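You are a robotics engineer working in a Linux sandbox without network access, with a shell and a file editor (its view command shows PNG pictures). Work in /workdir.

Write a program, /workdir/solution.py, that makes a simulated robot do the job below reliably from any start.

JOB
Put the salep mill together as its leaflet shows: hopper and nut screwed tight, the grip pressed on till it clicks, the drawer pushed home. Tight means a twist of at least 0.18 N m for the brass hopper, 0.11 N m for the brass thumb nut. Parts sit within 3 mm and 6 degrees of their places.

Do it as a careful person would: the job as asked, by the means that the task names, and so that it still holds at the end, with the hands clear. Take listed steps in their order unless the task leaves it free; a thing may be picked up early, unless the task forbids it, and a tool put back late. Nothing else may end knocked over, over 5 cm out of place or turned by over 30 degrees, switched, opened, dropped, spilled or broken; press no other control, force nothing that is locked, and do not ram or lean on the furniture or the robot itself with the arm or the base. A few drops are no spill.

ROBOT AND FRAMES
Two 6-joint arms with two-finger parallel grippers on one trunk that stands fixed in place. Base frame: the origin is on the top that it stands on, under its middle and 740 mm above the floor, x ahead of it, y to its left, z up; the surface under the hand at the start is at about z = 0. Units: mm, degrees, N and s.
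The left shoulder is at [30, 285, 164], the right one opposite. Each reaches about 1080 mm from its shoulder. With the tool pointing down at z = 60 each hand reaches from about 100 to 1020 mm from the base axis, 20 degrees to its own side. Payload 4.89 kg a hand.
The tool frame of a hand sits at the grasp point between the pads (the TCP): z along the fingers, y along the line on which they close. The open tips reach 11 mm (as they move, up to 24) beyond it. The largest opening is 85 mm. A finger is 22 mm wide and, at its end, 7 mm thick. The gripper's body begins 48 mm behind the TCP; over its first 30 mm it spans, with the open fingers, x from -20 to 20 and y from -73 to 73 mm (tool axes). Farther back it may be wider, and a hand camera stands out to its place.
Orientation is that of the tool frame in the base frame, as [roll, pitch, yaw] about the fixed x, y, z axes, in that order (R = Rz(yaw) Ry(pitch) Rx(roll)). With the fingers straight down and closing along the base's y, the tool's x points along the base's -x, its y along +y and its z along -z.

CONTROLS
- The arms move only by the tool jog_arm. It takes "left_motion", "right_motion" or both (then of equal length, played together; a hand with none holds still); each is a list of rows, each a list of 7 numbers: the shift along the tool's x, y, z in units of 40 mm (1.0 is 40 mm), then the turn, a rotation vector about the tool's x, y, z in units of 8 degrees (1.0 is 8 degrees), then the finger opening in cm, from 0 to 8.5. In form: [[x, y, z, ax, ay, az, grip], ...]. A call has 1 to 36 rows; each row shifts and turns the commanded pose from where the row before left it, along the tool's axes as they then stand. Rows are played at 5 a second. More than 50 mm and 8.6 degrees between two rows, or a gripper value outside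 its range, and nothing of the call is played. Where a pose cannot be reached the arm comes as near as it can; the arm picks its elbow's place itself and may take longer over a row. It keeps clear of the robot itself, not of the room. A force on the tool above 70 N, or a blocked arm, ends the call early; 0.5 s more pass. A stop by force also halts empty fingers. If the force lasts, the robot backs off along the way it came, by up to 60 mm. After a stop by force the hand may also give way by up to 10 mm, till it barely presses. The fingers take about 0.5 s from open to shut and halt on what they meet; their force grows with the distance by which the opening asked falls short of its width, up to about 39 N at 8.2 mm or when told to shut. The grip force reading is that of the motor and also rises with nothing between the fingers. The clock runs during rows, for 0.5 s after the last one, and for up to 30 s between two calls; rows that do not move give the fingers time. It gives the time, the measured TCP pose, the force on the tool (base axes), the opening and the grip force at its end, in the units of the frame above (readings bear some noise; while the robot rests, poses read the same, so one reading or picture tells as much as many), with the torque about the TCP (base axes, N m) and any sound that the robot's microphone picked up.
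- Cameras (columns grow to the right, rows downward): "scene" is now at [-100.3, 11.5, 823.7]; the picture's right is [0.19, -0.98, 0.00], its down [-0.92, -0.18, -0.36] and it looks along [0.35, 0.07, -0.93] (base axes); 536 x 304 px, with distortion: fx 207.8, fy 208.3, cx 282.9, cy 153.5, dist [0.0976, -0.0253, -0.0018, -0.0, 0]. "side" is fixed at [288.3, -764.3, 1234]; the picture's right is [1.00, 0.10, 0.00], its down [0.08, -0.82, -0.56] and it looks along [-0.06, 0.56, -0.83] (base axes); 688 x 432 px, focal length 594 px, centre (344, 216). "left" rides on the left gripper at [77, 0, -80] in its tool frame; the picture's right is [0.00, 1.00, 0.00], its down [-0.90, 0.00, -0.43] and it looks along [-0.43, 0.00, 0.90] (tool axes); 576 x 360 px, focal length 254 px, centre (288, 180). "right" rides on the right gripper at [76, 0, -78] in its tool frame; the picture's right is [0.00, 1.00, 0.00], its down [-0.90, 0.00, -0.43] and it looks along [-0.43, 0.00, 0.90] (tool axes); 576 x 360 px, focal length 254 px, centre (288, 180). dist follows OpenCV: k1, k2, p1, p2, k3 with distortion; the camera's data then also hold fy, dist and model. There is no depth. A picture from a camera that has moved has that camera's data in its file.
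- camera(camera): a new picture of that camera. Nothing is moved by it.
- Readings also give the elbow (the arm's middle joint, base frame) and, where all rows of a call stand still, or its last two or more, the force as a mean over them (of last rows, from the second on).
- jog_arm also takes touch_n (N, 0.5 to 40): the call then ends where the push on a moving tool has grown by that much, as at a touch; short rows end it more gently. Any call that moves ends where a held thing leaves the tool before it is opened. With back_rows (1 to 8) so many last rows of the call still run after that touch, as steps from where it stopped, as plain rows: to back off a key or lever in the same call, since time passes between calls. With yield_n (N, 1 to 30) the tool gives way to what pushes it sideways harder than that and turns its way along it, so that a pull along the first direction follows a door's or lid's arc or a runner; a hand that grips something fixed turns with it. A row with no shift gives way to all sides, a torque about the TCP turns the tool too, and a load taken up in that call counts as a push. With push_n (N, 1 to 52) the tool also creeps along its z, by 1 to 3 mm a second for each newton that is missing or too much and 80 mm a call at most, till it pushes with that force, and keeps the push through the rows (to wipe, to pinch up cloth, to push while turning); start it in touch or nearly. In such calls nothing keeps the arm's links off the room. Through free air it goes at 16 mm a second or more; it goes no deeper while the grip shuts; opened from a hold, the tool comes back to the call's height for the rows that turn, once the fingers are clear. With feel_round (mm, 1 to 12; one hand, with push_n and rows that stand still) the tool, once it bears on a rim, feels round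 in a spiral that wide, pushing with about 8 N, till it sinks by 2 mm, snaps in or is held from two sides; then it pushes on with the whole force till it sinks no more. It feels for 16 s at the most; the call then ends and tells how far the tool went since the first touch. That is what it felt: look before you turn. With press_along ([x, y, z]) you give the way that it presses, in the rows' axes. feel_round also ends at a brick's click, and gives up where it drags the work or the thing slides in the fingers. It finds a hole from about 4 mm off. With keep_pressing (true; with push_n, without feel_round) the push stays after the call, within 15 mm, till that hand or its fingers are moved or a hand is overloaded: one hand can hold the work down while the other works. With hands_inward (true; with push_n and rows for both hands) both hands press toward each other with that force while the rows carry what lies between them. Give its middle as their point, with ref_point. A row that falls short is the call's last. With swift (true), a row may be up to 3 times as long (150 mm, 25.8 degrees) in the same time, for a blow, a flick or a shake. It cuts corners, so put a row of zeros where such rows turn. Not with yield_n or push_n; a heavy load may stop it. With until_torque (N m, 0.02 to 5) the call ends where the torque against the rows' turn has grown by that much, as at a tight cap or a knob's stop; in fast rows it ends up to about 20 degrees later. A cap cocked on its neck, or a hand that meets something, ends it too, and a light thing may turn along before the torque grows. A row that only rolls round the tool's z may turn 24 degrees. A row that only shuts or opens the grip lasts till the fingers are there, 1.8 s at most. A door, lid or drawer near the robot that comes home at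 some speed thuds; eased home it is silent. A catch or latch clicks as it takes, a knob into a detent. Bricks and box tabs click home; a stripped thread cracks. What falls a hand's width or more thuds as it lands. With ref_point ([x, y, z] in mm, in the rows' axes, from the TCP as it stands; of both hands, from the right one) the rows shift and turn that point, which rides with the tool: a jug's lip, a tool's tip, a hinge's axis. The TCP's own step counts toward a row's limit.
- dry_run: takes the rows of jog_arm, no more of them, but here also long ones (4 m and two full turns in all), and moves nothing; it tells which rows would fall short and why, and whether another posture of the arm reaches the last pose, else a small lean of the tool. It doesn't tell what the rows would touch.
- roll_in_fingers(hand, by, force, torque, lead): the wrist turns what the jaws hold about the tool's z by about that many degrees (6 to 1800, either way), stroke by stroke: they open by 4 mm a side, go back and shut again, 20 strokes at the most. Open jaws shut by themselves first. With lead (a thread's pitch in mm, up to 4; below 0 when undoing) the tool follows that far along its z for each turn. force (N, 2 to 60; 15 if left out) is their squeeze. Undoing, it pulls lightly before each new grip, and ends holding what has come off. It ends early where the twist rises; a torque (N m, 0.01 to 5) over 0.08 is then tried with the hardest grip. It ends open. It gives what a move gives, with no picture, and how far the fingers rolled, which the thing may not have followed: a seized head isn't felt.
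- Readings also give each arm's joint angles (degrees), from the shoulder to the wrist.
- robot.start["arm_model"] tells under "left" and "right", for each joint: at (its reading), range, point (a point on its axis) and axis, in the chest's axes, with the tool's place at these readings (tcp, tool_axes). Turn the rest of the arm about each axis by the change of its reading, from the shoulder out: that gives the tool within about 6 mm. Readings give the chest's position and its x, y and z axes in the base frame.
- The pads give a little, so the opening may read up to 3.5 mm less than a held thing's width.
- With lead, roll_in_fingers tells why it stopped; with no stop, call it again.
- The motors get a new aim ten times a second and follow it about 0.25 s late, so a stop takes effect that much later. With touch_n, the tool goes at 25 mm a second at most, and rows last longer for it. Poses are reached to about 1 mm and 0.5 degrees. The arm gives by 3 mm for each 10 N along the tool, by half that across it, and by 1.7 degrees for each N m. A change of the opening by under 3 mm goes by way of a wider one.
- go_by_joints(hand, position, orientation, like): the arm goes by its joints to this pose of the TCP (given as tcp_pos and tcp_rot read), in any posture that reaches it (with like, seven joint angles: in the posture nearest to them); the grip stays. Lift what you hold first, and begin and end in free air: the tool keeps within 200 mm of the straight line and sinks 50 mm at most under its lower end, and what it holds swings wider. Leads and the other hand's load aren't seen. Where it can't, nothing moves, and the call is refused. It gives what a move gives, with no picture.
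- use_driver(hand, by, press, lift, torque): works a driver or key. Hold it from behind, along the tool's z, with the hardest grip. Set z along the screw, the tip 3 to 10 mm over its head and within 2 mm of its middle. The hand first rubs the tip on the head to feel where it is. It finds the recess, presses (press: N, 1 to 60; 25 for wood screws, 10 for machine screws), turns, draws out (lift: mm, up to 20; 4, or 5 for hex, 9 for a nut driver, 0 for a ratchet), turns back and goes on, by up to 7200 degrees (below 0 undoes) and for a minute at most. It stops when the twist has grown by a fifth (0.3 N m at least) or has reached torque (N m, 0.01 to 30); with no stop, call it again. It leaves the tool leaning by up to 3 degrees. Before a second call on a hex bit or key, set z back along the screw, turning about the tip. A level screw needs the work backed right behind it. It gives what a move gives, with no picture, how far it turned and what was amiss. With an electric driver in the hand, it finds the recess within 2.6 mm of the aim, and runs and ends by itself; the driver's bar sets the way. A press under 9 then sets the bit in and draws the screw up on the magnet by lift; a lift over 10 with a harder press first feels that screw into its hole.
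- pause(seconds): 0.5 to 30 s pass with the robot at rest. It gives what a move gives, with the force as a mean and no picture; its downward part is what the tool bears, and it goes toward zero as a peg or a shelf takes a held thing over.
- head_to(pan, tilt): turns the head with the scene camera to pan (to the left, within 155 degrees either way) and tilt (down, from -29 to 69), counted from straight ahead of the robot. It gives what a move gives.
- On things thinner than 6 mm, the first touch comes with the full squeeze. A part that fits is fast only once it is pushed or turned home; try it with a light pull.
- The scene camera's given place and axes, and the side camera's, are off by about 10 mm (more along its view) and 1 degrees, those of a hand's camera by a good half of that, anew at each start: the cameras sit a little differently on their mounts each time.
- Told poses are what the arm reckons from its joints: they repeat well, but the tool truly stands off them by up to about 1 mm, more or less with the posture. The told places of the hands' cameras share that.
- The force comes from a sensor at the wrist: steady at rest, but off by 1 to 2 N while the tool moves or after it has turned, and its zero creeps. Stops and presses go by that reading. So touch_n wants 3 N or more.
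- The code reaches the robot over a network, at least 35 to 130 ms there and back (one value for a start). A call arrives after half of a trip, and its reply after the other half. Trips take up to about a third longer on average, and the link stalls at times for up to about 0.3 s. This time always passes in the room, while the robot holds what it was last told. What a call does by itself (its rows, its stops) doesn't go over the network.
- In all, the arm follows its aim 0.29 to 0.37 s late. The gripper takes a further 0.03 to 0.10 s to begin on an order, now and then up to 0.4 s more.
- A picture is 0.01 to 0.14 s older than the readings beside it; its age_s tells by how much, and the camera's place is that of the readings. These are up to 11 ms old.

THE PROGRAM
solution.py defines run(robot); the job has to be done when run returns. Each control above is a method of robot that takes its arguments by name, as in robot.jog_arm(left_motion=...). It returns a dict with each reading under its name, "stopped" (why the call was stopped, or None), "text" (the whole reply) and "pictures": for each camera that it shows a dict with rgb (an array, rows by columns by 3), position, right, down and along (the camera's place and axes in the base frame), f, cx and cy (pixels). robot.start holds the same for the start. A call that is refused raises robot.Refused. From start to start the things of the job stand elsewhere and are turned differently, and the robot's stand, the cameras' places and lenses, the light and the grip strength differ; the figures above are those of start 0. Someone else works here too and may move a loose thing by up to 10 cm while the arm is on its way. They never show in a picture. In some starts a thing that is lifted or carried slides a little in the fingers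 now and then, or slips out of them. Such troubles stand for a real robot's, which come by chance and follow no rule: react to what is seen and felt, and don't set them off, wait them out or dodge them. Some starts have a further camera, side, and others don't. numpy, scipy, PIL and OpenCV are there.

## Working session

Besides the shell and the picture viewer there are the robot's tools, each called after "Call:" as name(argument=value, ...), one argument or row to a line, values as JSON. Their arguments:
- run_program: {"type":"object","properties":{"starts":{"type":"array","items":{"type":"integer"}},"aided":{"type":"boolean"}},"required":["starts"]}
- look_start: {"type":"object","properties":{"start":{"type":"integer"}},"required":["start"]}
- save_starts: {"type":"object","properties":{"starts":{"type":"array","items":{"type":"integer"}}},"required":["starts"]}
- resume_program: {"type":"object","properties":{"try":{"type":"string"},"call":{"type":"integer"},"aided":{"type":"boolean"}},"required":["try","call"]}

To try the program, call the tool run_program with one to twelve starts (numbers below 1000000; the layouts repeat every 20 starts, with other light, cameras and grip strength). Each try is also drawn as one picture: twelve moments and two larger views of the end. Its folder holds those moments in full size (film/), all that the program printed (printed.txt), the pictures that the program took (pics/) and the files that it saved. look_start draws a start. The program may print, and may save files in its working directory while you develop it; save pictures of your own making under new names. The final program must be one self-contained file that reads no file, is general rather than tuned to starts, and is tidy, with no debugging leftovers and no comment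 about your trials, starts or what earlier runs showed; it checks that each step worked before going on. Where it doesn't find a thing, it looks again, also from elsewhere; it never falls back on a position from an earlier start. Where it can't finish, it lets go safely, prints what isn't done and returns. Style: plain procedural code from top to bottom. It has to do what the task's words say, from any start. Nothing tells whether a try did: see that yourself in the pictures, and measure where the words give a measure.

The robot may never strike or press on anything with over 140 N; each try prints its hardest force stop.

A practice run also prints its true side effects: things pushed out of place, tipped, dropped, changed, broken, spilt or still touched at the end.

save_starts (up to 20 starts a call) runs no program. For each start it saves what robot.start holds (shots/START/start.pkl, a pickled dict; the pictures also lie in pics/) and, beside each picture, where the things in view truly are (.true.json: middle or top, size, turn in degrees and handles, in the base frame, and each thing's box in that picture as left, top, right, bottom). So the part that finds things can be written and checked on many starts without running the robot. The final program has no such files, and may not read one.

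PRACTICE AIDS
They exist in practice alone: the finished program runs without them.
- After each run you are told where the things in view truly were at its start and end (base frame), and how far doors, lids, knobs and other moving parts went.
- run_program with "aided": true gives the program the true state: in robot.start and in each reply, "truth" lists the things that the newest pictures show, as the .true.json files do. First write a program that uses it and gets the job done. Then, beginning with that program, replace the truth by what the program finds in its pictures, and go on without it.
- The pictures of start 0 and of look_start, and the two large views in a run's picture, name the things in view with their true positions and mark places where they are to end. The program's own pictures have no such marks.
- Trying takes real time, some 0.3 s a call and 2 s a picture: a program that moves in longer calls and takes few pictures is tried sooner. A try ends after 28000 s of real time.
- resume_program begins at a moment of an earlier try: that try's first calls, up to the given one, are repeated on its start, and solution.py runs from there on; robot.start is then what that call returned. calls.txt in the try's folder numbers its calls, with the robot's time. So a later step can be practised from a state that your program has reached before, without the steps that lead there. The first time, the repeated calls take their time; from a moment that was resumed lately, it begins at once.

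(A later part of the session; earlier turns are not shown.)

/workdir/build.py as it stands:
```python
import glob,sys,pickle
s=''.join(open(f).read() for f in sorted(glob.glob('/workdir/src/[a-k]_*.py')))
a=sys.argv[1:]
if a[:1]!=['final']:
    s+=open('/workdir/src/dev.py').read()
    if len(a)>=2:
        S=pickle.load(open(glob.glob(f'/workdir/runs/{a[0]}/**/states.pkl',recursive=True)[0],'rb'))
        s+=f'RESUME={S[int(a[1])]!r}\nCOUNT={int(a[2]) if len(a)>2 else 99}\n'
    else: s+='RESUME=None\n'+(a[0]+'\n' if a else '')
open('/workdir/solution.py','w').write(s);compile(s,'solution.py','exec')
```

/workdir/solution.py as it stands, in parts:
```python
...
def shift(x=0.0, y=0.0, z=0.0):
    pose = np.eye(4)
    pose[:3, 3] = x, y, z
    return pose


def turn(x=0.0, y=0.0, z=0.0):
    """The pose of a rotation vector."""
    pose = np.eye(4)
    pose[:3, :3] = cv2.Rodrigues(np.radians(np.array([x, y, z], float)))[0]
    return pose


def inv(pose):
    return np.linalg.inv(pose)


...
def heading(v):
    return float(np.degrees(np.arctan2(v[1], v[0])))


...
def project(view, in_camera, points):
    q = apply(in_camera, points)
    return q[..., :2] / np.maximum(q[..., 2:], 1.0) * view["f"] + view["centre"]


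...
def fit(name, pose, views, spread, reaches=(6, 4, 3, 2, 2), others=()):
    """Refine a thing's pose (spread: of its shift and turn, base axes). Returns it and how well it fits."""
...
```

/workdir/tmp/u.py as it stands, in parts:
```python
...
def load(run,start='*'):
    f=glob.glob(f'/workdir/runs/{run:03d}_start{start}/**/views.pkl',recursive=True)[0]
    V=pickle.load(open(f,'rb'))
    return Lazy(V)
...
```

```bash
cd /workdir; export OMP_NUM_THREADS=1 OPENBLAS_NUM_THREADS=1; cat > tmp/boxtrack.py <<'E'
import sys,glob,json,importlib.util,numpy as np
from PIL import Image
sp=importlib.util.spec_from_file_location('s','/workdir/runs/026_start438/solution.py');S=importlib.util.module_from_spec(sp);sp.loader.exec_module(S)
d=sys.argv[1];a=np.array(eval(sys.argv[2]),float);b=np.array(eval(sys.argv[3]),float)
for f in sorted(glob.glob(f'/workdir/runs/{d}/pics/*.png'))[4:]:
    j=json.load(open(f[:-3]+'json'));hand=f.split('_')[-1][:-4]
    C=np.eye(4);C[:3,0]=j['right'];C[:3,1]=j['down'];C[:3,2]=j['along'];C[:3,3]=j['position']
    v=dict(hand=hand,tool=C@S.inv(S.NOMINAL_MOUNT),opening=40,held=[],arms=np.zeros((0,4)),f=j['f'],centre=np.array([287.5,179.5]),image=np.array(Image.open(f).convert('RGB')).astype(np.float32)+12)
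    uv=S.project(v,S.inv(C),np.array([[a[0],a[1],60]]))[0]
    if not(90<uv[0]<490 and 40<uv[1]<260): continue
    R=[S.fit('box',S.shift(*p[:2])@S.turn(z=p[2]),[v],[8,8,3,.3,.3,5],(10,7,5,3,2,2)) for p in (a,(a+b)/2,b)]
    p,s=max(R,key=lambda r:r[1])
    print(f.split('/')[-1][:5],np.round(p[:2,3]).astype(int),round(S.heading(p[:,0])),round(s,2),end=' | ')
E
python tmp/boxtrack.py 026_start438 "338,86,-89" "336,102,-103"; echo; echo; python tmp/boxtrack.py 026_start395 "223,1,-81" "237,2,-85"
```

```text
017_l [333  83] -90 0.62 | 019_l [334  82] -89 0.57 | 021_l [337  81] -89 0.67 | 027_l [340  82] -89 0.68 | 029_l [336  86] -89 0.53 | 032_l [334  86] -89 0.72 | 036_r [342  87] -89 0.63 | 039_r [338  90] -89 0.72 | 042_r [334  87] -89 0.64 | 052_l [334  84] -89 0.72 | 054_l [334  84] -89 0.73 | 061_l [333 100] -101 0.69 | 065_r [333 100] -100 0.55 | 071_r [333 100] -100 0.51 | 100_l [334 104] -101 0.25 | 110_l [335  97] -101 0.67 | 124_r [341 102] -100 0.64 | 134_r [333 102] -101 0.69 | 137_r [333 102] -101 0.54 | 148_r [334 102] -101 0.63 | 161_l [337  96] -101 0.38 | 165_l [339  97] -101 0.53 | 171_l [339  97] -101 0.57 | 174_l [335  96] -101 0.55 | 183_l [334  97] -101 0.52 | 187_l [334  96] -100 0.48 | 193_l [335  98] -101 0.55 | 195_l [338  96] -101 0.58 | 217_l [336  97] -103 0.58 | 248_l [335  97] -103 0.6 | 286_l [334  97] -103 0.6 | 304_l [334  97] -103 0.49 | 306_l [334  97] -103 0.5 | 316_l [334  98] -103 0.51 | 328_l [332 100] -103 0.5 | 330_l [332 100] -103 0.51 | 345_l [334  98] -103 0.48 | 357_r [334 105] -103 0.53 | 359_r [334 105] -103 0.53 | 370_r [334 105] -102 0.54 | 377_l [336  97] -103 0.54 | 412_l [333  98] -103 0.61 | 414_l [333  98] -103 0.59 | 416_l [333  99] -103 0.53 | 424_l [333  99] -103 0.63 | 436_r [334 105] -102 0.51 | 438_r [334 105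] -102 0.5 | 450_l [333  98] -103 0.56 | 

008_r [218   3] -81 0.76 | 019_l [225   0] -80 0.67 | 027_l [224   0] -81 0.58 | 029_l [224   0] -81 0.67 | 032_l [226   0] -80 0.65 | 036_r [227   6] -81 0.43 | 039_r [219   5] -81 0.81 | 041_r [223  -2] -81 0.5 | 045_l [224  -1] -81 0.68 | 048_l [225   0] -81 0.67 | 051_l [225  -1] -81 0.61 | 053_l [225  -1] -81 0.61 | 061_l [240  -1] -81 0.58 | 087_r [233   0] -81 0.66 | 098_r [239  -1] -80 0.36 | 111_l [240  -1] -81 0.57 | 114_l [240   0] -81 0.51 | 124_l [240   0] -81 0.66 | 126_l [239   0] -81 0.62 | 130_l [239   1] -81 0.56 | 141_l [240   0] -81 0.6 | 154_l [239   1] -80 0.43 | 158_l [240   1] -81 0.5 | 168_l [239   1] -81 0.61 | 171_l [241   0] -81 0.54 | 180_l [240   0] -81 0.53 | 184_l [240   0] -81 0.43 | 190_l [240   0] -81 0.53 | 192_l [239   0] -81 0.48 | 227_l [238   1] -85 0.48 | 231_r [232   5] -85 0.56 | 240_r [234   4] -85 0.5 | 242_r [233   4] -85 0.51 | 249_r [233   4] -85 0.55 | 279_r [232   7] -85 0.43 | 281_r [232   7] -85 0.44 | 290_r [231   4] -85 0.52 | 302_r [230   2] -85 0.53 | 304_r [230   2] -85 0.56 | 314_r [231   2] -85 0.6 | 317_r [233  11] -85 0.57 | 321_l [238   1] -85 0.53 | 361_l [238   2] -85 0.53 | 363_l [238   2] -85 0.52 | 366_r [232   0] -85 0.58 | 374_l [238   2] -85 0.51 | 386_l [239   1] -85 0.53 | 388_l [239   1] -85 0.5 | 398_r [232   1] -85 0.54 | 
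```

```bash
cd /workdir; cat src/e_arm.py src/f_move.py; sed -n 60,240p src/g_look.py
```

```text
# ---------------------------------------------------------------- the arms and the room that they need

DOWN = np.diag([-1.0, 1.0, -1.0, 1.0])
SIDE, OTHER = dict(left=1, right=-1), dict(left="right", right="left")
UPPER_ARM, FOREARM, WRIST_OFFSET, WRIST, TOOL = 425.0, 392.0, 134.0, 100.0, 242.0
TALLEST_PART = 116.0
SLACK = 10.0                            # how much wider than a thing the fingers open
MARGIN = np.array([0, 0, 0, 14.0])      # how much farther the robot keeps from itself
CAMERA_POST = np.array([(0, 0, z, 47 if z < 70 else 28) for z in range(0, 600, 22)] + [(42, 0, 72, 27)], float)


def shoulder(hand, swing=0.0):
    return shift(60, 420 * SIDE[hand], 164) @ turn(z=swing)


def pose_at(hand, posture):
    """The tool's pose in a posture: the arm's swing, the wrist's place in the arm's plane and its three angles."""
    swing, out, up, pitch, roll, spin = posture
    return (shoulder(hand, swing) @ shift(out, -SIDE[hand] * WRIST_OFFSET, up) @ turn(y=pitch) @ shift(WRIST)
            @ turn(x=roll) @ turn(z=spin) @ shift(z=-TOOL) @ DOWN)


def posture_at(hand, pose):
    wrist = apply(inv(shoulder(hand)) @ pose, (0, 0, -TOOL))
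    swing = heading(wrist) + SIDE[hand] * np.degrees(np.arcsin(min(1.0, WRIST_OFFSET / np.hypot(*wrist[:2]))))
    axes = turn(z=-swing) @ pose @ DOWN
    pitch, roll, spin = heading(axes[[2, 0], 2]), -np.degrees(np.arcsin(axes[1, 2].clip(-1, 1))), heading(axes[1, [1, 0]])
    out, _, up = apply(turn(z=-swing), wrist) - apply(turn(y=pitch), (WRIST, 0, 0))
    return np.array([swing, out, up, pitch, roll, spin])


def parking(hand):
    return pose_at(hand, (5 * SIDE[hand], 260, 440, 0, 35 * SIDE[hand], 0))


def arm_links(hand, pose):
    """The arm from its foot to its flange, each link as a row of balls (x, y, z, radius)."""
    swing, out, up, pitch = posture_at(hand, pose)[:4]
    span = np.hypot(out, up)
    rise = np.arctan2(up, out) + np.arccos(np.clip((UPPER_ARM ** 2 + span ** 2 - FOREARM ** 2) / (2 * UPPER_ARM * span), -1, 1))
    elbow, wrist = UPPER_ARM * np.array([np.cos(rise), 0, np.sin(rise)]), np.array([out, 0, up])
    inward = np.array([0, -SIDE[hand], 0])
    back, flange = apply(inv(shoulder(hand, swing)) @ pose, [(0, 0, -TOOL - 15), (0, 0, -150)])
    links = [(-150 * UP, 0 * UP, 70), (0 * UP, 160 * inward, 62), (138 * inward, elbow + 138 * inward, 55),
             (elbow + 150 * inward, elbow, 60), (elbow, wrist, 46), (wrist - 15 * inward, wrist + WRIST_OFFSET * inward, 46),
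             (wrist + WRIST_OFFSET * inward, back, 46), (back, flange, 43)]
    return [np.c_[apply(shoulder(hand, swing), np.linspace(a, b, count)), np.full(count, radius)]
            for a, b, radius in links for count in [2 + int(np.linalg.norm(b - a) / 35)]]


def hand_boxes(opening, closing=0.0):
    """Half of the hand as boxes (low and high corner): finger tip, finger, knuckle, palm, body, camera and plug."""
    half, inner, tip, end = opening / 2, (opening - closing) / 2, tip_reach(opening), tip_reach(max(opening - closing, 0))
    return np.array([[(-11, inner, tip - 8), (11, half + 7.5, end)], [(-11, inner, tip - 44), (11, half + 13.5, tip - 7)],
                     [(-20, inner, tip - 60), (20, half + 32, tip - 43)], [(-20, -20, -103), (20, 64 + 0.13 * opening, -48)],
                     [(-38, -20, -150), (38, 38, -95)], [(36, -15, -125), (100, 15, -80)], [(-56, -17, -120), (-31, 17, -82)]])


def hand_corners(opening):
    boxes, ends = hand_boxes(opening), np.array(list(itertools.product((0, 1), repeat=3)))
    corners = boxes[:, ends, range(3)].reshape(-1, 3)
    return np.vstack([corners, corners * [1, -1, 1]])


def box_gaps(boxes, points):
    """How far each point is from the nearest of some boxes or of their mirror images in y."""
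    points = np.c_[points[:, 0], np.abs(points[:, 1]), points[:, 2]][:, None]
    beyond = np.maximum(np.maximum(boxes[:, 0] - points, points - boxes[:, 1]), 0)
    return np.sqrt(np.square(beyond).sum(axis=2).min(axis=1))


def ball_gap(these, those):
    return (cdist(these[:, :3], those[:, :3]) - these[:, 3:] - those[:, 3]).min()


def cloud(things):
    """Points all over some (name, pose) things, without the boards' faces."""
    points = [apply(pose, THINGS[name]["skin"][THINGS[name]["skin"][:, 2] > (12 if name in BOARDS else -1)]) for name, pose in things]
    return np.vstack(points + [[(0, 0, 0)]])


def surroundings(hand, *groups, other_pose=None):
    """What a hand must keep clear of: things, those that it shuts on, and as balls the post, the wall and the other arm."""
    other_pose = parking(OTHER[hand]) if other_pose is None else other_pose
    corners = apply(other_pose, hand_corners(30))
    wall = world["leaflet"][0, 3] + 95 if "leaflet" in world else 630
    balls = [CAMERA_POST, [(wall + 1e5, 0, 0, 1e5)], np.c_[corners, np.full(len(corners), 12)]]
    return [cKDTree(cloud(group)) for group in groups], np.vstack(balls + [link + MARGIN for link in arm_links(OTHER[hand], other_pose)])


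def strain(hand, pose, opening, room):
    """How awkward and cramped a pose is; infinite where it is out of reach or the arm would touch something."""
    swing, out, up, pitch, roll, spin = posture_at(hand, pose)
    corners = apply(pose, hand_corners(opening))
    if (out < 20 or not 160 < np.hypot(out, up) < 790 or max(abs(pitch), abs(roll)) > 64 or abs(spin) > 168
            or abs(swing) > 130 or (corners[:, 2] - ground(corners)).min() < 1.4):
        return np.inf
    (trees, balls), links, boxes, back = room, arm_links(hand, pose), hand_boxes(opening), inv(pose)
    arm, body = np.vstack(links[1:]), np.vstack([balls, np.vstack(links[:5]) + MARGIN])
    gaps = [ball_gap(arm, balls) / 3 - 3, ball_gap(np.vstack(links[5:]), np.vstack(links[:3])) / 3 - 3,
            (box_gaps(boxes, apply(back, body[:, :3])) - body[:, 3]).min() / 3 - 2]
    for tree, fingers in zip(trees, (hand_boxes(opening, SLACK), boxes)):
        points = apply(back, tree.data)
        points = points[(np.abs(points - (20, 0, -60)) < 105).all(axis=1)]
        reach = tree.query(arm[:, :3], distance_upper_bound=100)[0] - arm[:, 3]
        gaps.append(min(box_gaps(fingers, points).min(initial=25), reach.min() - 2))
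    if min(gaps) < 0.6:
        return np.inf
    return np.sum(4 / np.minimum(gaps, 25)) + (pitch / 50) ** 2 + (roll / 50) ** 2 + (spin / 170) ** 2 + (out / 650) ** 4


def raised(pose, opening, load=()):
    """The pose, lifted till the hand and its (name, pose) load pass over all that may stand on the table."""
    points = apply(pose, np.vstack([hand_corners(opening), thinned(cloud(load), 400)]))
    tops = [apply(place, THINGS[name]["point"])[:, 2].max() for name, place in around("leaflet")]
    skyline = np.full(len(points), max(tops + [TALLEST_PART]))
    if "leaflet" in world:
        x, y, _ = apply(inv(world["leaflet"]), points).T
        skyline = np.maximum(skyline, np.clip(1.73 * (x + 103), 0, 270) * (np.abs(y) < 240))
    return shift(z=max(0.0, (skyline + 15 - points[:, 2]).max())) @ pose


# ---------------------------------------------------------------- moving the hands

link = {}       # the robot, its latest readings and the number of clicks that it has heard
aims = {}       # hand -> the pose that it was last told to take
jaws = {}       # hand -> the opening that it was last told to take
held = {}       # hand -> (name, pose in the tool's frame, width) of what it holds
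balked = []     # (hand, pose) of the places that did not serve; others are preferred to them


class Setback(Exception):
    """A step went otherwise than planned."""


def call(control, **arguments):
    """Use a control of the robot; returns why it stopped early, or None."""
    link["readings"] = getattr(link["robot"], control)(**arguments)
    link["clicks"] += len(re.findall("^heard.*(?:snap|click)", link["readings"]["text"], re.MULTILINE))
    return link["readings"]["stopped"]


def tool_pose(hand):
    pose = shift(*link["readings"][hand + "_tcp_pos"])
    pose[:3, :3] = Rotation.from_euler("xyz", link["readings"][hand + "_tcp_rot"], degrees=True).as_matrix()
    return pose


def opening_of(hand):
    return link["readings"][hand + "_opening"]


def twist_on(hand):
    return link["readings"][hand + "_wrist_torque"][2]


def load_of(hand):
    return [held[hand][:2]] if hand in held else []


def rows_between(start, goal, opening, pace):
    """Rows of jog_arm for a straight move, at most pace mm each."""
    way, twist = goal[:3, 3] - start[:3, 3], rotvec(inv(start) @ goal)
    count = max(1, int(np.ceil(max(np.linalg.norm(way) / pace, np.linalg.norm(twist) / 8.4))))
    return [[*((start @ turn(*twist * k / count))[:3, :3].T @ way / count / 40).tolist(),
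             *(twist / count / 8).tolist(), float(opening) / 10] for k in range(count)]


def still_rows(hand, count):
    return [[0, 0, 0, 0, 0, 0, float(jaws[hand]) / 10]] * count


def move(hand, *goals, pace=12.0, rest=1, **options):
    """Go straight through the given poses, minding the load; returns why the hand stopped short, or None."""
    way, stopped = (aims[hand],) + goals, None
    rows = [row for start, goal in zip(way, goals) for row in rows_between(start, goal, jaws[hand], pace)] + still_rows(hand, rest)
    while rows and not stopped:
        stopped, rows = call("jog_arm", **{hand + "_motion": rows[:36]}, **options), rows[36:]
    off, (distance, angle) = inv(way[-1]) @ tool_pose(hand), apart(way[-1], tool_pose(hand))
    if stopped or distance > 2.5 or angle > 1.5:
        aims[hand] = tool_pose(hand)
    else:
        aims[hand] = way[-1] @ shift(*0.4 * off[:3, 3]) @ turn(*0.4 * rotvec(off))
    if hand in held and opening_of(hand) < max(0.5 * held[hand][2] - 3, 1):
        name, in_hand, _ = held.pop(hand)
        lost[name] = apply(tool_pose(hand) @ in_hand, (0, 0, 0)) * (1, 1, 0)
        balked.append((hand, aims[hand]))
        raise Setback(f"the {name} slipped out of the fingers")
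    return stopped


def reach(hand, *goals, **options):
    """Move, and make sure that the hand has arrived."""
    stopped = move(hand, *goals, **options)
    if not stopped and max(apart(tool_pose(hand), goals[-1])) > 2.5:
        stopped = move(hand, goals[-1], **options)
    if max(apart(tool_pose(hand), goals[-1])) > 3:
        balked.append((hand, goals[-1]))
        raise Setback(f"the {hand} hand " + ("met something on its way" if stopped else "can't reach its place"))


def settle(hand, goal, point=(0, 0, 0)):
    """Bring a point of the tool (its own frame) sideways to where it is at the goal, through the joints' play."""
    for within in (0.25, 0.3, 0.35, 0.45):
        miss = apply(tool_pose(hand), point) - apply(goal, point)
        if np.linalg.norm(miss[:2]) < within:
            return
        aims[hand] = shift(*0.3 * np.clip(miss, -1, 1)) @ aims[hand]
        move(hand, goal)


def set_jaws(hand, opening):
    jaws[hand] = min(opening, 85)
    move(hand, rest=3)


def off_shoulder(hand, pose):
    """The pose, moved outward till the load keeps clear of the arm's own shoulder."""
    for _ in range(30 * (hand in held)):
        load = apply(pose, thinned(cloud(load_of(hand)), 400))
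        if ball_gap(np.c_[load, np.zeros(400)], np.vstack(arm_links(hand, pose)[:3])) > 32:
            break
        pose = pose_at(hand, posture_at(hand, pose) + (0, 5, 0, 0, 0, 0))
    return pose


def rise(hand):
    """Go up till nothing on the table is in the way."""
    height = raised(aims[hand], opening_of(hand), load_of(hand))[2, 3] - aims[hand][2, 3]
    if height > 3:
        steps = np.linspace(0, height, 2 + int(height / 20))[1:]
        move(hand, *(off_shoulder(hand, shift(z=step) @ aims[hand]) for step in steps), pace=20, rest=0)


def travel(hand, goal, opening=None, alone=True):
    """Go over everything to above a pose, by the arm's own swing and reach; the other hand makes way first."""
    if alone:
        park(OTHER[hand])
    rise(hand)
    if opening is not None and hand not in held:
        jaws[hand] = min(opening, 85)
    width = min(opening_of(hand), jaws[hand] or 85)
    start, end = posture_at(hand, aims[hand]), posture_at(hand, raised(goal, width, load_of(hand)))
    coarse = [pose_at(hand, posture) for posture in np.linspace(start, end, 9)]
    count = 1 + int(8 * np.max([np.divide(apart(*pair), (36, 8)) for pair in zip(coarse, coarse[1:])]))
    way = [raised(pose_at(hand, posture), width, load_of(hand)) for posture in np.linspace(start, end, count + 1)[1:]]
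    reach(hand, *(off_shoulder(hand, pose) for pose in way), pace=40)


def park(hand):
    if max(apart(aims[hand], parking(hand))) > 10:
        travel(hand, parking(hand), alone=False)
    return best_of([upright, locate(name, views, near, FALLEN.get(name, []) if upright[1] < SURE else [])])


def examine(name, views, guess):
    """The likeliest pose of a part in close views of it, however it may lie or lean, and its match."""
    middle, others = THINGS[name]["middle"], around(name)
    found = best_of([refine(name, guess, views)]
                    + [locate(name, views, (apply(guess, middle), 30), leans) for leans in (UPRIGHT, ASKEW[name])])
    fallen = [(resting(name, shift(*apply(found[0], middle)) @ stance), FLAT)
              for lean in FALLEN[name] for stance in stances_of(name, lean)[::2]]
    propped = [(nudged(found[0], np.array([0, 0, z, x, y, 0]), middle), LEANING) for z in (5, 12) for x, y in arc(10, 0, 300, 6)]
    fits = [fit(name, pose, views, spread, others=others) for pose, spread in fallen + propped if not overlaps(name, pose, others)]
    return max([found] + [refine(name, pose, views) for pose, _ in sorted(fits, key=credit)[-3:]],
               key=lambda one: credit(one) + bore_shown(name, one[0], views, others) / 3 + 0.02 * (one is found))


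def make_sure(name, views, near=None, sure=1.0):
    """Find a thing in the views, and look more closely (which adds to the views) at a part whose match is not sure."""
    for _ in range(3):
        pose, score = spot(name, views, near)
        if score < CHANCE:
            break
        if name in PARTS and (score < sure or tilt(pose) > 15):
            closer = []
            for slant in SLANTS:
                closer += look_at(apply(pose, THINGS[name]["middle"]), 200, closer or views[-2:], [name], slant)
            views += closer
            pose, score = examine(name, closer, pose) if closer else (pose, 0.0)
        if score > FOUND:
            world[name], seen[name] = pose, best_views(views, apply(pose, thinned(THINGS[name]["skin"], 30)), around(name))
            lost.pop(name, None)
            break
    return name not in lost


def caught_on_mill(name):
    """Look whether a part has come to rest on its way into its seat."""
    if name == "drawer":
        offsets = [shift(y=-out) for out in range(40, 90, 6)]
    else:
        offsets = [shift(z=height) @ turn(z=yaw) for height in (0, 6, 12) for yaw in range(0, 360, 10 if name == "crank" else 360)]
    places, views = [world["box"] @ SEATS[name] @ offset for offset in offsets], []
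    for slant in SLANTS:
        views += look_at(apply(places[len(places) // 2], THINGS[name]["middle"]), 200, views, ["box"], slant)
    pose, score = best_of([refine(name, place, views) for place in places])
    if score > FOUND and min(apart(pose, place)[0] for place in places) < 15:
        world[name], seen[name] = pose, views
        del lost[name]
    return name not in lost


def search(name):
    """If a thing is lost, look for it: round where it was, all over the table, and on the mill."""
    if name not in lost:
        return
    point, views = lost[name], []
    for _ in range(2):
        views += look_at(point, 300, views, [name])
        if views and make_sure(name, views, (point, 170)):
            return
    for stations in SURVEYS[::-1]:
        views += survey(stations)
        if make_sure(name, views):
            return
    if not (name in PARTS and caught_on_mill(name)):
        raise Setback(f"the {name} is nowhere to be seen")


def search_all(name):
    """Look for all that is lost, since it may lie in the way; the named thing has to be found."""
    for other in sorted(set(lost) - {name}):
        with contextlib.suppress(Setback):
            search(other)
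    search(name)


def shown_share(name, view):
    in_camera = inv(camera_pose(view)) @ world[name]
    return in_sight(view, in_camera, thinned(THINGS[name]["skin"], 60), blockers_of(view, around(name))).mean()


def follow(name, view, needed=True):
    """Bring a thing's pose up to date from a picture, if that shows enough of it; returns how far it has moved."""
    before, middle, shown = world[name], THINGS[name]["middle"], shown_share(name, view) > 0.25
    earlier = seen.get(name, [])
    pose, score = refine(name, before, [view], earlier)
    if score < SURE:
        moved, better = locate(name, [view], (apply(before, middle), 130))
        if better > max(score + 0.08, FOUND):
            pose, score, shown, earlier = moved, better, True, []
    if name == "box" and score > STILL and apart(before, pose)[0] > 12:
        lost[name] = apply(pose, middle)
        raise Setback("the box has moved")
    if shown and score > STILL:
        spin, unseen = heading((inv(pose) @ before)[:, 0]), name in ROUND or name == "ring" and tilt(pose) > 25
        world[name] = pose @ turn(z=spin if unseen else spin - wrap(spin, 180 if name == "ring" else 360))
        seen[name] = [view] + earlier[:4]
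    elif shown and needed:
        lost[name] = apply(before, middle)
        balked.append((view["hand"], view["tool"]))
        raise Setback(f"the {name} is not where it was")
    return max(apart(before, world[name]))


def review(view, name):
    """Follow a thing and its neighbours in a picture; returns how far the farthest has moved."""
    moves = [follow(name, view)]
    for other, pose in around(name, "leaflet", *BOARDS):
        if apart(pose, world[name])[0] < 220 and shown_share(other, view) > 0.6 and match(other, pose, [view], around(other)) < FOUND:
            moves.append(follow(other, view, needed=False))
    return max(moves)


def rough_box(views, near=None):
    """The likeliest pose of the box in single pictures from a camera whose place is not yet well known."""
    found = [(pose, score * colour_match("box", pose, [view], [])) for view in views
             for _, guess in guesses("box", (0, 0, 0), [view], [], near)[:3]
             for pose, score in [fit("box", guess, [view], [10, 10, 15, 0.5, 0.5, 5], (10, 7, 5, 3, 2, 2))]]
    if not found:
        raise Setback("the box is not to be seen")
    return max(found, key=lambda result: result[1])[0]


def calibrate(hand, views):
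    """Learn how the camera sits on the hand by looking at the box from three sides. Returns those views."""
    point, close = world["box"][:3, 3] * (1, 1, 0), []
    for yaw, height, aside in ((70, 155, -60), (0, 200, 0), (-70, 155, 60)):
        travel(hand, shift(*point + height * UP) @ turn(z=yaw * SIDE[hand]) @ DOWN @ shift(-20, aside * SIDE[hand]), 30)
        close.append(look(hand))
    poses = [rough_box([view], (point, 50)) for view in close]
    terms = np.vstack([np.c_[np.eye(3)[:, :2], -view["tool"][:3, :3]] for view in close])
    x = np.linalg.lstsq(terms, np.hstack([pose[:3, 3] for pose in poses]), rcond=None)[0]
    mounts[hand] = shift(*x[2:]) @ mounts[hand]
    world["box"], scores = fit_mount(hand, shift(*x[:2]) @ turn(z=heading(poses[1][:, 0])),
                                     close + [view for view in views if view["hand"] == hand])
    if scores[:3].min() < FOUND:
        raise Setback(f"the {hand} camera's pictures of the box don't agree")
    return close


def face_front(views):
    """Turn the box's frame so that -y is the side with the drawer's opening, where its pale floor shows."""
    floor = np.mgrid[-24:25:8, -47:-34:4, 23:24].reshape(3, -1).T.astype(float)

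    def walled(pose):
        sums = np.array([2.0, 5.0])
        for view in views:
            in_camera = inv(camera_pose(view)) @ pose
            dots = floor[in_sight(view, in_camera, floor, blockers_of(view, around("box") + [("box", pose)]))]
            sums += np.sum(read_maps(view, clues(view)[1], WALNUT - 1, apply(in_camera, dots)), axis=1)
        return sums[0] / sums[1]

    for _ in range(4):
        world["box"] = min((world["box"] @ turn(z=angle) for angle in range(0, 360, 90)), key=walled)
        if walled(world["box"]) < 0.2:
            return
        views = views + look_at(apply(world["box"], (0, -58, 23)), 220, views[-2:])


def take_stock():
    """Find everything on the table, and how the cameras sit on the hands."""
    world.clear()
    mounts.update(left=NOMINAL_MOUNT, right=NOMINAL_MOUNT)
    views = survey(SURVEYS[len(lost) > 0])
    lost.update({name: np.array([300.0, 0, 0]) for name in PARTS})
    world["box"] = rough_box(views)
    for hand in HANDS:
        views += calibrate(hand, views)
    for name, near in (("leaflet", ((600, 0), 200)), ("left board", ((330, 280), 250)), ("right board", ((330, -260), 250))):
        world[name], score = locate(name, views, near)
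        if score < CHANCE:
            raise Setback(f"the {name} is not to be seen")
    for name in ("hopper", "cover", "drawer", "crank", "grip", "nut", "spindle", "ring"):
        make_sure(name, views, sure=SURE)
    face_front(views)
```

```bash
cd /workdir; cat src/b_models.py src/h_plan.py
```

```text
# ---------------------------------------------------------------- the things (origin: on the axis, at the foot)

WALNUT, WOOD, BRASS, STEEL, IRON, PALE = range(1, 7)
HEX = arc(3 ** -0.5, 30, 330, 6)
CRANK_THROW = 72.0
PARTS = ("drawer", "spindle", "ring", "hopper", "cover", "crank", "nut", "grip")
ROUND = ("spindle", "hopper", "cover", "nut", "grip")
SEATS = dict(drawer=shift(0, -5, 22), spindle=shift(z=58.6), ring=shift(z=70), hopper=shift(z=70), cover=shift(z=118.9),
             crank=shift(z=143.5), nut=shift(z=152), grip=shift(CRANK_THROW, 0, 151.5))
SAG = turn(y=1.5)   # of the crank on its spindle


def make_solids():
    half_collar = np.vstack([arc(24.25, 13, 167, 22), arc(20.55, 164.6, 15.4, 22)])
    box = [
        block(PALE, -69.6, 69.6, -69.6, 69.6, 0, 21.6),
        prism(WALNUT, [(-49.7, -49.7), (-32, -49.7), (-32, 40), (32, 40), (32, -49.7), (49.7, -49.7),
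                       (49.7, 49.7), (-49.7, 49.7)], 21.6, 60),
        block(WALNUT, -52.55, 52.55, -52.55, 52.55, 60, 69.9),
        block(BRASS, -30, 30, -52.9, -52.55, 62, 69.6),
        prism(IRON, half_collar, 69.9, 80), prism(IRON, -half_collar, 69.9, 80),
        lathe(IRON, [(3.28, 70.3), (8.06, 70.3), (8.06, 70.6), (3.28, 70.6)])]
    drawer = [
        tray(block(WOOD, -28.4, 28.4, -44.4, 44.4, 0, 33.6), block(WOOD, -25.2, 25.2, -41.2, 41.2, 4, 33.6)),
        lathe(BRASS, [(0, 0), (3.7, 0), (3.7, 10.3), (7.8, 10.3), (7.8, 17.6), (0, 17.6)],
              shift(0, -44.4, 17.2) @ turn(90, 0, 0))]
    spindle = [
        lathe(STEEL, [(0, 0), (2.6, 0), (2.6, 11.8), (14.2, 11.8), (7.7, 29.4), (6, 29.4), (6, 84), (0, 84)]),
        prism(STEEL, 8.05 * HEX, 84, 93), lathe(STEEL, [(0, 93), (2.95, 93), (2.95, 105), (0, 105)])]
    ring = [
        lathe(STEEL, [(15.6, 0), (19.6, 0), (19.6, 20), (10.9, 20), (9.7, 12)]),
        block(STEEL, 19.3, 24, -4.2, 4.2, 4, 9.5), block(STEEL, -24, -19.3, -4.2, 4.2, 4, 9.5)]
    hopper = [lathe(BRASS, [(24.7, 0), (28.85, 0), (28.95, 55), (26.4, 55), (26.4, 42), (12.8, 24), (12.8, 20), (24.7, 20)])]
    hopper += [lathe(BRASS, [(28.7, z), (29, z), (29, z + 1.15), (28.7, z + 1.15)]) for z in (22.9, 49.6)]
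    cover = [lathe(BRASS, [(23.5, 0), (25.9, 0), (25.9, 6), (29, 6), (29, 10), (10, 12.7), (10, 21.8), (6.6, 21.8),
                           (6.6, 6), (23.5, 6)])]
    eye = np.vstack([arc(11.05, 30, 389.99, SIDES + 1), 8.45 * arc(3 ** -0.5, 389.99, 30, 7)])
    crank = [
        prism(IRON, eye, 0, 9),
        prism(IRON, np.vstack([[(9.4, 5.7), (9.4, -5.7)], arc(9.1, -141, 141, 36) + [CRANK_THROW, 0]]), 1, 8.7),
        lathe(STEEL, [(0, 8.7), (3.95, 8.7), (3.95, 24.6), (0, 24.6)], shift(CRANK_THROW))]
    nut = [lathe(BRASS, [(0, 8), (3.05, 8), (3.05, 0), (7.4, 0), (7.4, 4.1), (12.85, 4.1), (12.85, 13.2), (7.8, 13.2),
                         (7.05, 17.8), (3.5, 19.8), (0, 20.5)])]
    grip = [lathe(WALNUT, [(0, 16), (3.9, 16), (3.9, 0), (8.9, 0), (9.3, 4), (11.7, 12.8), (11.95, 25.8), (9.05, 31),
                           (0, 32.5)])]
    board = [block(WOOD, -135, 127, -100, 100, 0, 10), block(WOOD, 127, 135, -100, 100, 0, 32)]
    puck = [lathe(WOOD, [(3, 10), (16.5, 10), (16.5, 22), (3, 22)], shift(70, -50))]
    panels = ([(x, x + 100, y, y + 88) for x in (-200, -100, 0, 100) for y in (99, 187)]
              + [(-200, -100, 11, 99), (-100, 50, 11, 99), (50, 200, 11, 99)])
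    sheet = ([block(PALE, -210, 210, 0, 304, -4, -0.2), block(PALE, -207, 207, 8, 300, -12, -4),
              block(WALNUT, 93, 147, 21, 75, -4, 0.2)]
             + [block(PALE, *panel, -0.2, 0) for panel in panels])
    leaflet = [dict(solid, pose=shift(-96, 0, 2) @ turn(0, 0, -90) @ turn(60, 0, 0)) for solid in sheet]
    finger = [block(IRON, -12, 12, -1, 14, -39, 1), block(IRON, -20, 20, -1, 40, -70, -26)]
    return {"box": box, "drawer": drawer, "spindle": spindle, "ring": ring, "hopper": hopper, "cover": cover,
            "crank": crank, "nut": nut, "grip": grip, "left board": board + puck, "right board": board,
            "leaflet": leaflet, "finger": finger}


SOLIDS = make_solids()
GRAIN = {"box": (2.0, 1.0), "left board": (3.0, 1.0), "right board": (3.0, 1.0), "leaflet": (6.0, 2.5), "finger": (6.0, 1.5)}
THINGS = {name: shape(solids, *GRAIN.get(name, (1.5, 0.5))) for name, solids in SOLIDS.items()}
THINGS["bare box"] = THINGS["box"]


def tip_reach(opening):
    """How far the finger tips stand out beyond the TCP."""
    return 11 + 57.15 * (np.sqrt(1 - (opening / 114.3 - 0.095) ** 2) - 0.761)


def pad_poses(opening):
    return [turn(0, 0, side) @ shift(0, opening / 2, tip_reach(opening)) for side in (0, 180)]


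# ---------------------------------------------------------------- choosing grips and places

THIN = 6.0      # a grip on something thinner serves to move a part, but is too unsteady for fitting it
YAWS = range(0, 360, 15)
PITCHES = [0, 180] + [side * pitch for pitch in (12, 25, 38, 50, 70, 90, 110, 125, 150) for side in (1, -1)]
GRIPS = dict(   # the point between the pads, the width there, the hand's yaws, how far the tips may reach past it, dislike
    box=[((0, 0, 76), 48.5, YAWS, (4,), 0)],
    drawer=[((0, -26, 24), 57, (270,), (10, 4), 0), ((0, -26, 24), 57, (90,), (10, 4), 0.7),
            ((0, 0, 24), 57, (90, 270), (10,), 0.5), ((0, 26, 24), 57, (90, 270), (10,), 1)]
    + [((x, 0, 26), 3.2, (90, 270), (11, 6), 4) for x in (-26.8, 26.8)]
    + [((x, 42.8, 26), 3.2, (0, 180), (11, 6), 5) for x in (-8, 0, 8)]
    + [((x, -42.8, 28), 3.2, (0, 180), (4,), 10) for x in (-10, 10)],
    spindle=[((0, 0, 66), 12, YAWS, (8,), 0), ((0, 0, 48), 12, YAWS, (3, 0), 0.5)],
    ring=[((0, 0, 16), 39.2, YAWS, (8, 2), 0), ((0, 0, 5), 39.2, YAWS, (4,), 2)],
    hopper=[((0, 0, 42), 57.8, YAWS, (10,), 0), ((0, 0, 15), 57.8, YAWS, (8,), 2)],
    cover=[((0, 0, 17.3), 20, YAWS, (3.6, 0), 0), ((0, 0, 8), 58, YAWS, (5, 1), 1.5)],
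    crank=[((-1, 0, 4.5), 22.1, (0, 180), (2.9,), 0), ((28, 0, 6.5), 11.4, (0, 180), (4.7, 2), 2),
           ((48, 0, 6.5), 11.4, (0, 180), (4.7, 2), 4), ((CRANK_THROW, 0, 19), 7.9, YAWS, (7,), 7)],
    nut=[((0, 0, 8.6), 25.7, YAWS, (4.6, 1), 0)],
    grip=[((0, 0, 19), 23.7, YAWS, (8, 2), 0)])
END_GRIPS = dict(   # for a part on its side, from its foot to its top: the point between the pads, the width, the tips' reach
    drawer=((0, 0, 16.8), 33.6, -14), ring=((0, 0, 10), 20, -2), hopper=((0, 0, 27.5), 55, -12), crank=((28, 0, 4.8), 7.7, 3),
    nut=((0, 0, 10.2), 20.5, 5), grip=((0, 0, 16.2), 32.5, 5))
LEANS = dict(   # the leans in which a part may be put down, the best first: it stays so, or falls on its foot or its side
    drawer=(0, 30, 50, 68, 90), spindle=(96.5, 60), ring=(0, 20, 40, 70, 90), hopper=(0, 20, 35, 75, 90), cover=(0, 30, 50, 66),
    crank=(0, 35, 55, 70), nut=(0, 20, 70, 90), grip=(0, 12, 75, 90))


@functools.lru_cache(maxsize=None)
def grasps_of(name):
    """(dislike, the tool's pose in the thing's frame, width) for each grip that touches it with the pads alone."""
    grips = [(dislike + abs(pitch - 2) / 12 + 0.2 * (depths[0] - depth), turn(z=yaw) @ turn(y=pitch), point, width, depth)
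             for point, width, yaws, depths, dislike in GRIPS[name] for yaw, pitch, depth in itertools.product(yaws, PITCHES, depths)]
    if name in END_GRIPS:
        grips += [(9, turn(z=yaw) @ turn(x=roll), *END_GRIPS[name]) for yaw in YAWS for roll in (90, -90)]
    grasps = [(dislike + abs(aside) / 3, shift(*point) @ lean @ DOWN @ shift(aside, 0, depth - tip_reach(width)), width)
              for dislike, lean, point, width, depth in grips for aside in (0, 7, -7) if depth or not aside]
    return [(dislike, grasp, width) for dislike, grasp, width in sorted(grasps, key=lambda grasp: grasp[0])
            if box_gaps(hand_boxes(width + 3), apply(inv(grasp), THINGS[name]["point"])).min() > 0.4]


def judge(hand, *groups, other_pose=None):
    """A function that gives the worst strain on a way of tool poses that is entered from above."""
    room, known = surroundings(hand, *groups, other_pose=other_pose), {}

    def cost(way, opening):
        spins = [posture_at(hand, pose)[5] for pose in way] if len(way) > 1 else []
        worst = np.inf if (np.abs(np.diff(spins)) > 180).any() else 0.0
        for pose in way + [shift(z=110) @ way[0]]:
            key = np.rint(50 * pose + 0.123).tobytes(), opening
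            if worst < np.inf and key not in known:
                known[key] = strain(hand, pose, opening, room) + staleness(hand, pose, balked)
            worst = max(worst, known.get(key, np.inf))
        return worst

    return cost


def best_way(cost, ways, grasp, opening):
    """The cost and the number of the easiest of a thing's ways, when it is held by a grasp."""
    return min(((cost([pose @ grasp for pose in way], opening), k) for k, way in enumerate(ways)), default=(np.inf, 0))


def choose_grasp(name, ways_for):
    """The best (hand, grasp, width) for taking a thing and leading it along one of ways_for(grasp, width), or None."""
    best, lowest = None, np.inf
    if name in ROUND and tilt(world[name]) > 3:
        world[name] = world[name] @ turn(z=heading(world[name][2]))
    for hand in HANDS:
        taking, leading = judge(hand, around(name), [(name, world[name])]), judge(hand, around(name))
        for dislike, grasp, width in grasps_of(name):
            tool = world[name] @ grasp
            if dislike + 2 < lowest and abs(tool[2, 1]) < 0.35 and tool[2, 2] < -0.4:
                cost = dislike + 3 * abs(tool[2, 1]) + taking([tool], width + SLACK)
                if cost + 1 < lowest:
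                    cost += best_way(leading, ways_for(grasp, width), grasp, width + SLACK)[0]
                    best, lowest = ((hand, grasp, width), cost) if cost < lowest else (best, lowest)
    return best


def choose_way(hand, ways):
    """The number of the best way for what the hand holds, or None."""
    _, in_hand, width = held[hand]
    cost, number = best_way(judge(hand, around()), ways, inv(in_hand), width + SLACK)
    return number if cost < np.inf else None


def at_box(ways):
    return [[world["box"] @ pose for pose in way] for way in ways]


def lane_gap(box, points):
    """How near some points come to the room that the drawer and the hand need before the box."""
    lane = np.array([[(-31, 0, 21), (31, 56, 60)], [(-48, 0, 34), (48, 40, 80)], [(-74, 0, 78), (74, 50, 130)]])
    return box_gaps(lane, apply(inv(box @ shift(y=-110)), points))


def free_spots(name, pose):
    """A few level spots near a pose with room for a part, each with the headings from which a leaning hand gets there."""
    spots, half = np.mgrid[160:500:15, -400:401:15, 0:1].reshape(3, -1).T.astype(float), 0.85 * THINGS[name]["radius"]
    room = cKDTree(cloud(around(name))[:, :2]).query(spots[:, :2])[0] - half
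    if "drawer" not in mill:
        room = np.minimum(room, lane_gap(world["box"], spots + 80 * UP) + 25 - half)
    uneven = np.ptp(ground(spots[:, None] + np.c_[arc(half + 12), np.zeros(SIDES)]), axis=1)
    cramped = np.maximum(290 - cdist(spots[:, :2], [shoulder(hand)[:2, 3] for hand in HANDS]).min(axis=1), 0)
    cost = (np.linalg.norm(spots - pose[:3, 3], axis=1) + np.abs(spots[:, 0] - 320) + 80 * uneven + 20 * cramped
            - np.where(room > 10, 8 * np.minimum(room, 50), -np.inf))
    chosen, spots[:, 2], judges = [], ground(spots), [judge(hand, around(name)) for hand in HANDS]
    while len(chosen) < 4 and cost.min() < np.inf:
        spot = spots[cost.argmin()]
        yaws = [yaw for yaw in YAWS for way in [[shift(*spot + 35 * UP) @ turn(z=yaw) @ turn(y=pitch) @ DOWN for pitch in (25, 50)]]
                if min(one([tool @ turn(z=spin) for tool in way], 40) for one in judges for spin in (0, 180)) < 4.5]
        chosen += [(spot, yaws)] * (len(yaws) > 2)
        cost[(np.linalg.norm(spots - spot, axis=1) < 70) | (cost > cost.min() + 600) & bool(chosen)] = np.inf
    return chosen


def placings(name, spots, lean, grasp, width):
    """Ways to put a part down at some free spots, leaning so that the hand comes more upright."""
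    stance = turn(y=lean) @ turn(z=-heading(grasp[:, 2]) * (lean > 0)) @ shift(*-THINGS[name]["middle"])
    foot, fingers = apply(stance, THINGS[name]["point"])[:, 2].min(), apply(stance @ grasp, hand_corners(width + SLACK))[:, 2].min()
    height = np.clip(3 - fingers, -foot, 8 - foot)
    return [[shift(*spot + height * UP) @ turn(z=yaw) @ stance] for spot, yaws in spots for yaw in (yaws if lean >= 60 else YAWS)
            if (stance @ grasp)[2, 2] < -0.4]


def grasp_for_moving(name):
    """The best (hand, grasp, width) for putting a part down elsewhere, as upright as can be, or None."""
    spots = free_spots(name, world[name])
    for lean in LEANS[name] + (tilt(world[name]),):
        choice = choose_grasp(name, functools.partial(placings, name, spots, lean))
        if choice:
            return choice


def in_the_way(name):
    """A part near by without which the named one could be taken, or None."""
    for other, pose in around(name):
        if other in PARTS and apart(pose, world[name])[0] < 150:
            del world[other]
            choice, world[other] = grasp_for_moving(name), pose
            if choice:
                return other


def roomier_places():
    """Ways to shift the box, the shortest first, after which its drawer's lane is clear of all that can't be set aside."""
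    box, fixed = world["box"], cloud([(name, world[name]) for name in BOARDS + ("leaflet", "spindle") if name in world])
    others, foot = cloud(around("box")), np.array([[(-70, 0, 0), (70, 70, 90)]])
    rim = THINGS["box"]["point"][THINGS["box"]["point"][:, 2] < 1] * 1.06
    moves = sorted(itertools.product(range(-96, 97, 8), range(-96, 97, 8), range(-88, 89, 8)),
                   key=lambda m: max(np.hypot(*m[:2]) / 50, abs(m[2]) / 30) + 0.002 * np.abs(m).sum())
    for x, y, yaw in moves:
        way = [nudged(box, share * np.array([x, y, 0, 0, 0, yaw])) for share in (1, 0.5)]
        if (lane_gap(way[0], CAMERA_POST[:, :3]) > CAMERA_POST[:, 3]).all() and lane_gap(way[0], fixed).min() > 5 + 3 * any((x, y, yaw)):
            if not any((x, y, yaw)) or all(ground(apply(pose, rim), "box").max() == 0
                                           and box_gaps(foot, apply(inv(pose), others)).min() > 5 for pose in way):
                yield way
```

```bash
cd /workdir; cp solution.py /tmp/solution_026.py; sed -i 's/    swing, out, up, pitch = posture_at(hand, pose)\[:4\]/    swing, out, up = posture_at(hand, pose)[:3]/' src/e_arm.py && python build.py final && diff /tmp/solution_026.py solution.py; md5sum solution.py
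```

```text
764c764
<     swing, out, up, pitch = posture_at(hand, pose)[:4]
---
>     swing, out, up = posture_at(hand, pose)[:3]
7a7e0b824cfdcfb166996ef023075082  solution.py
```

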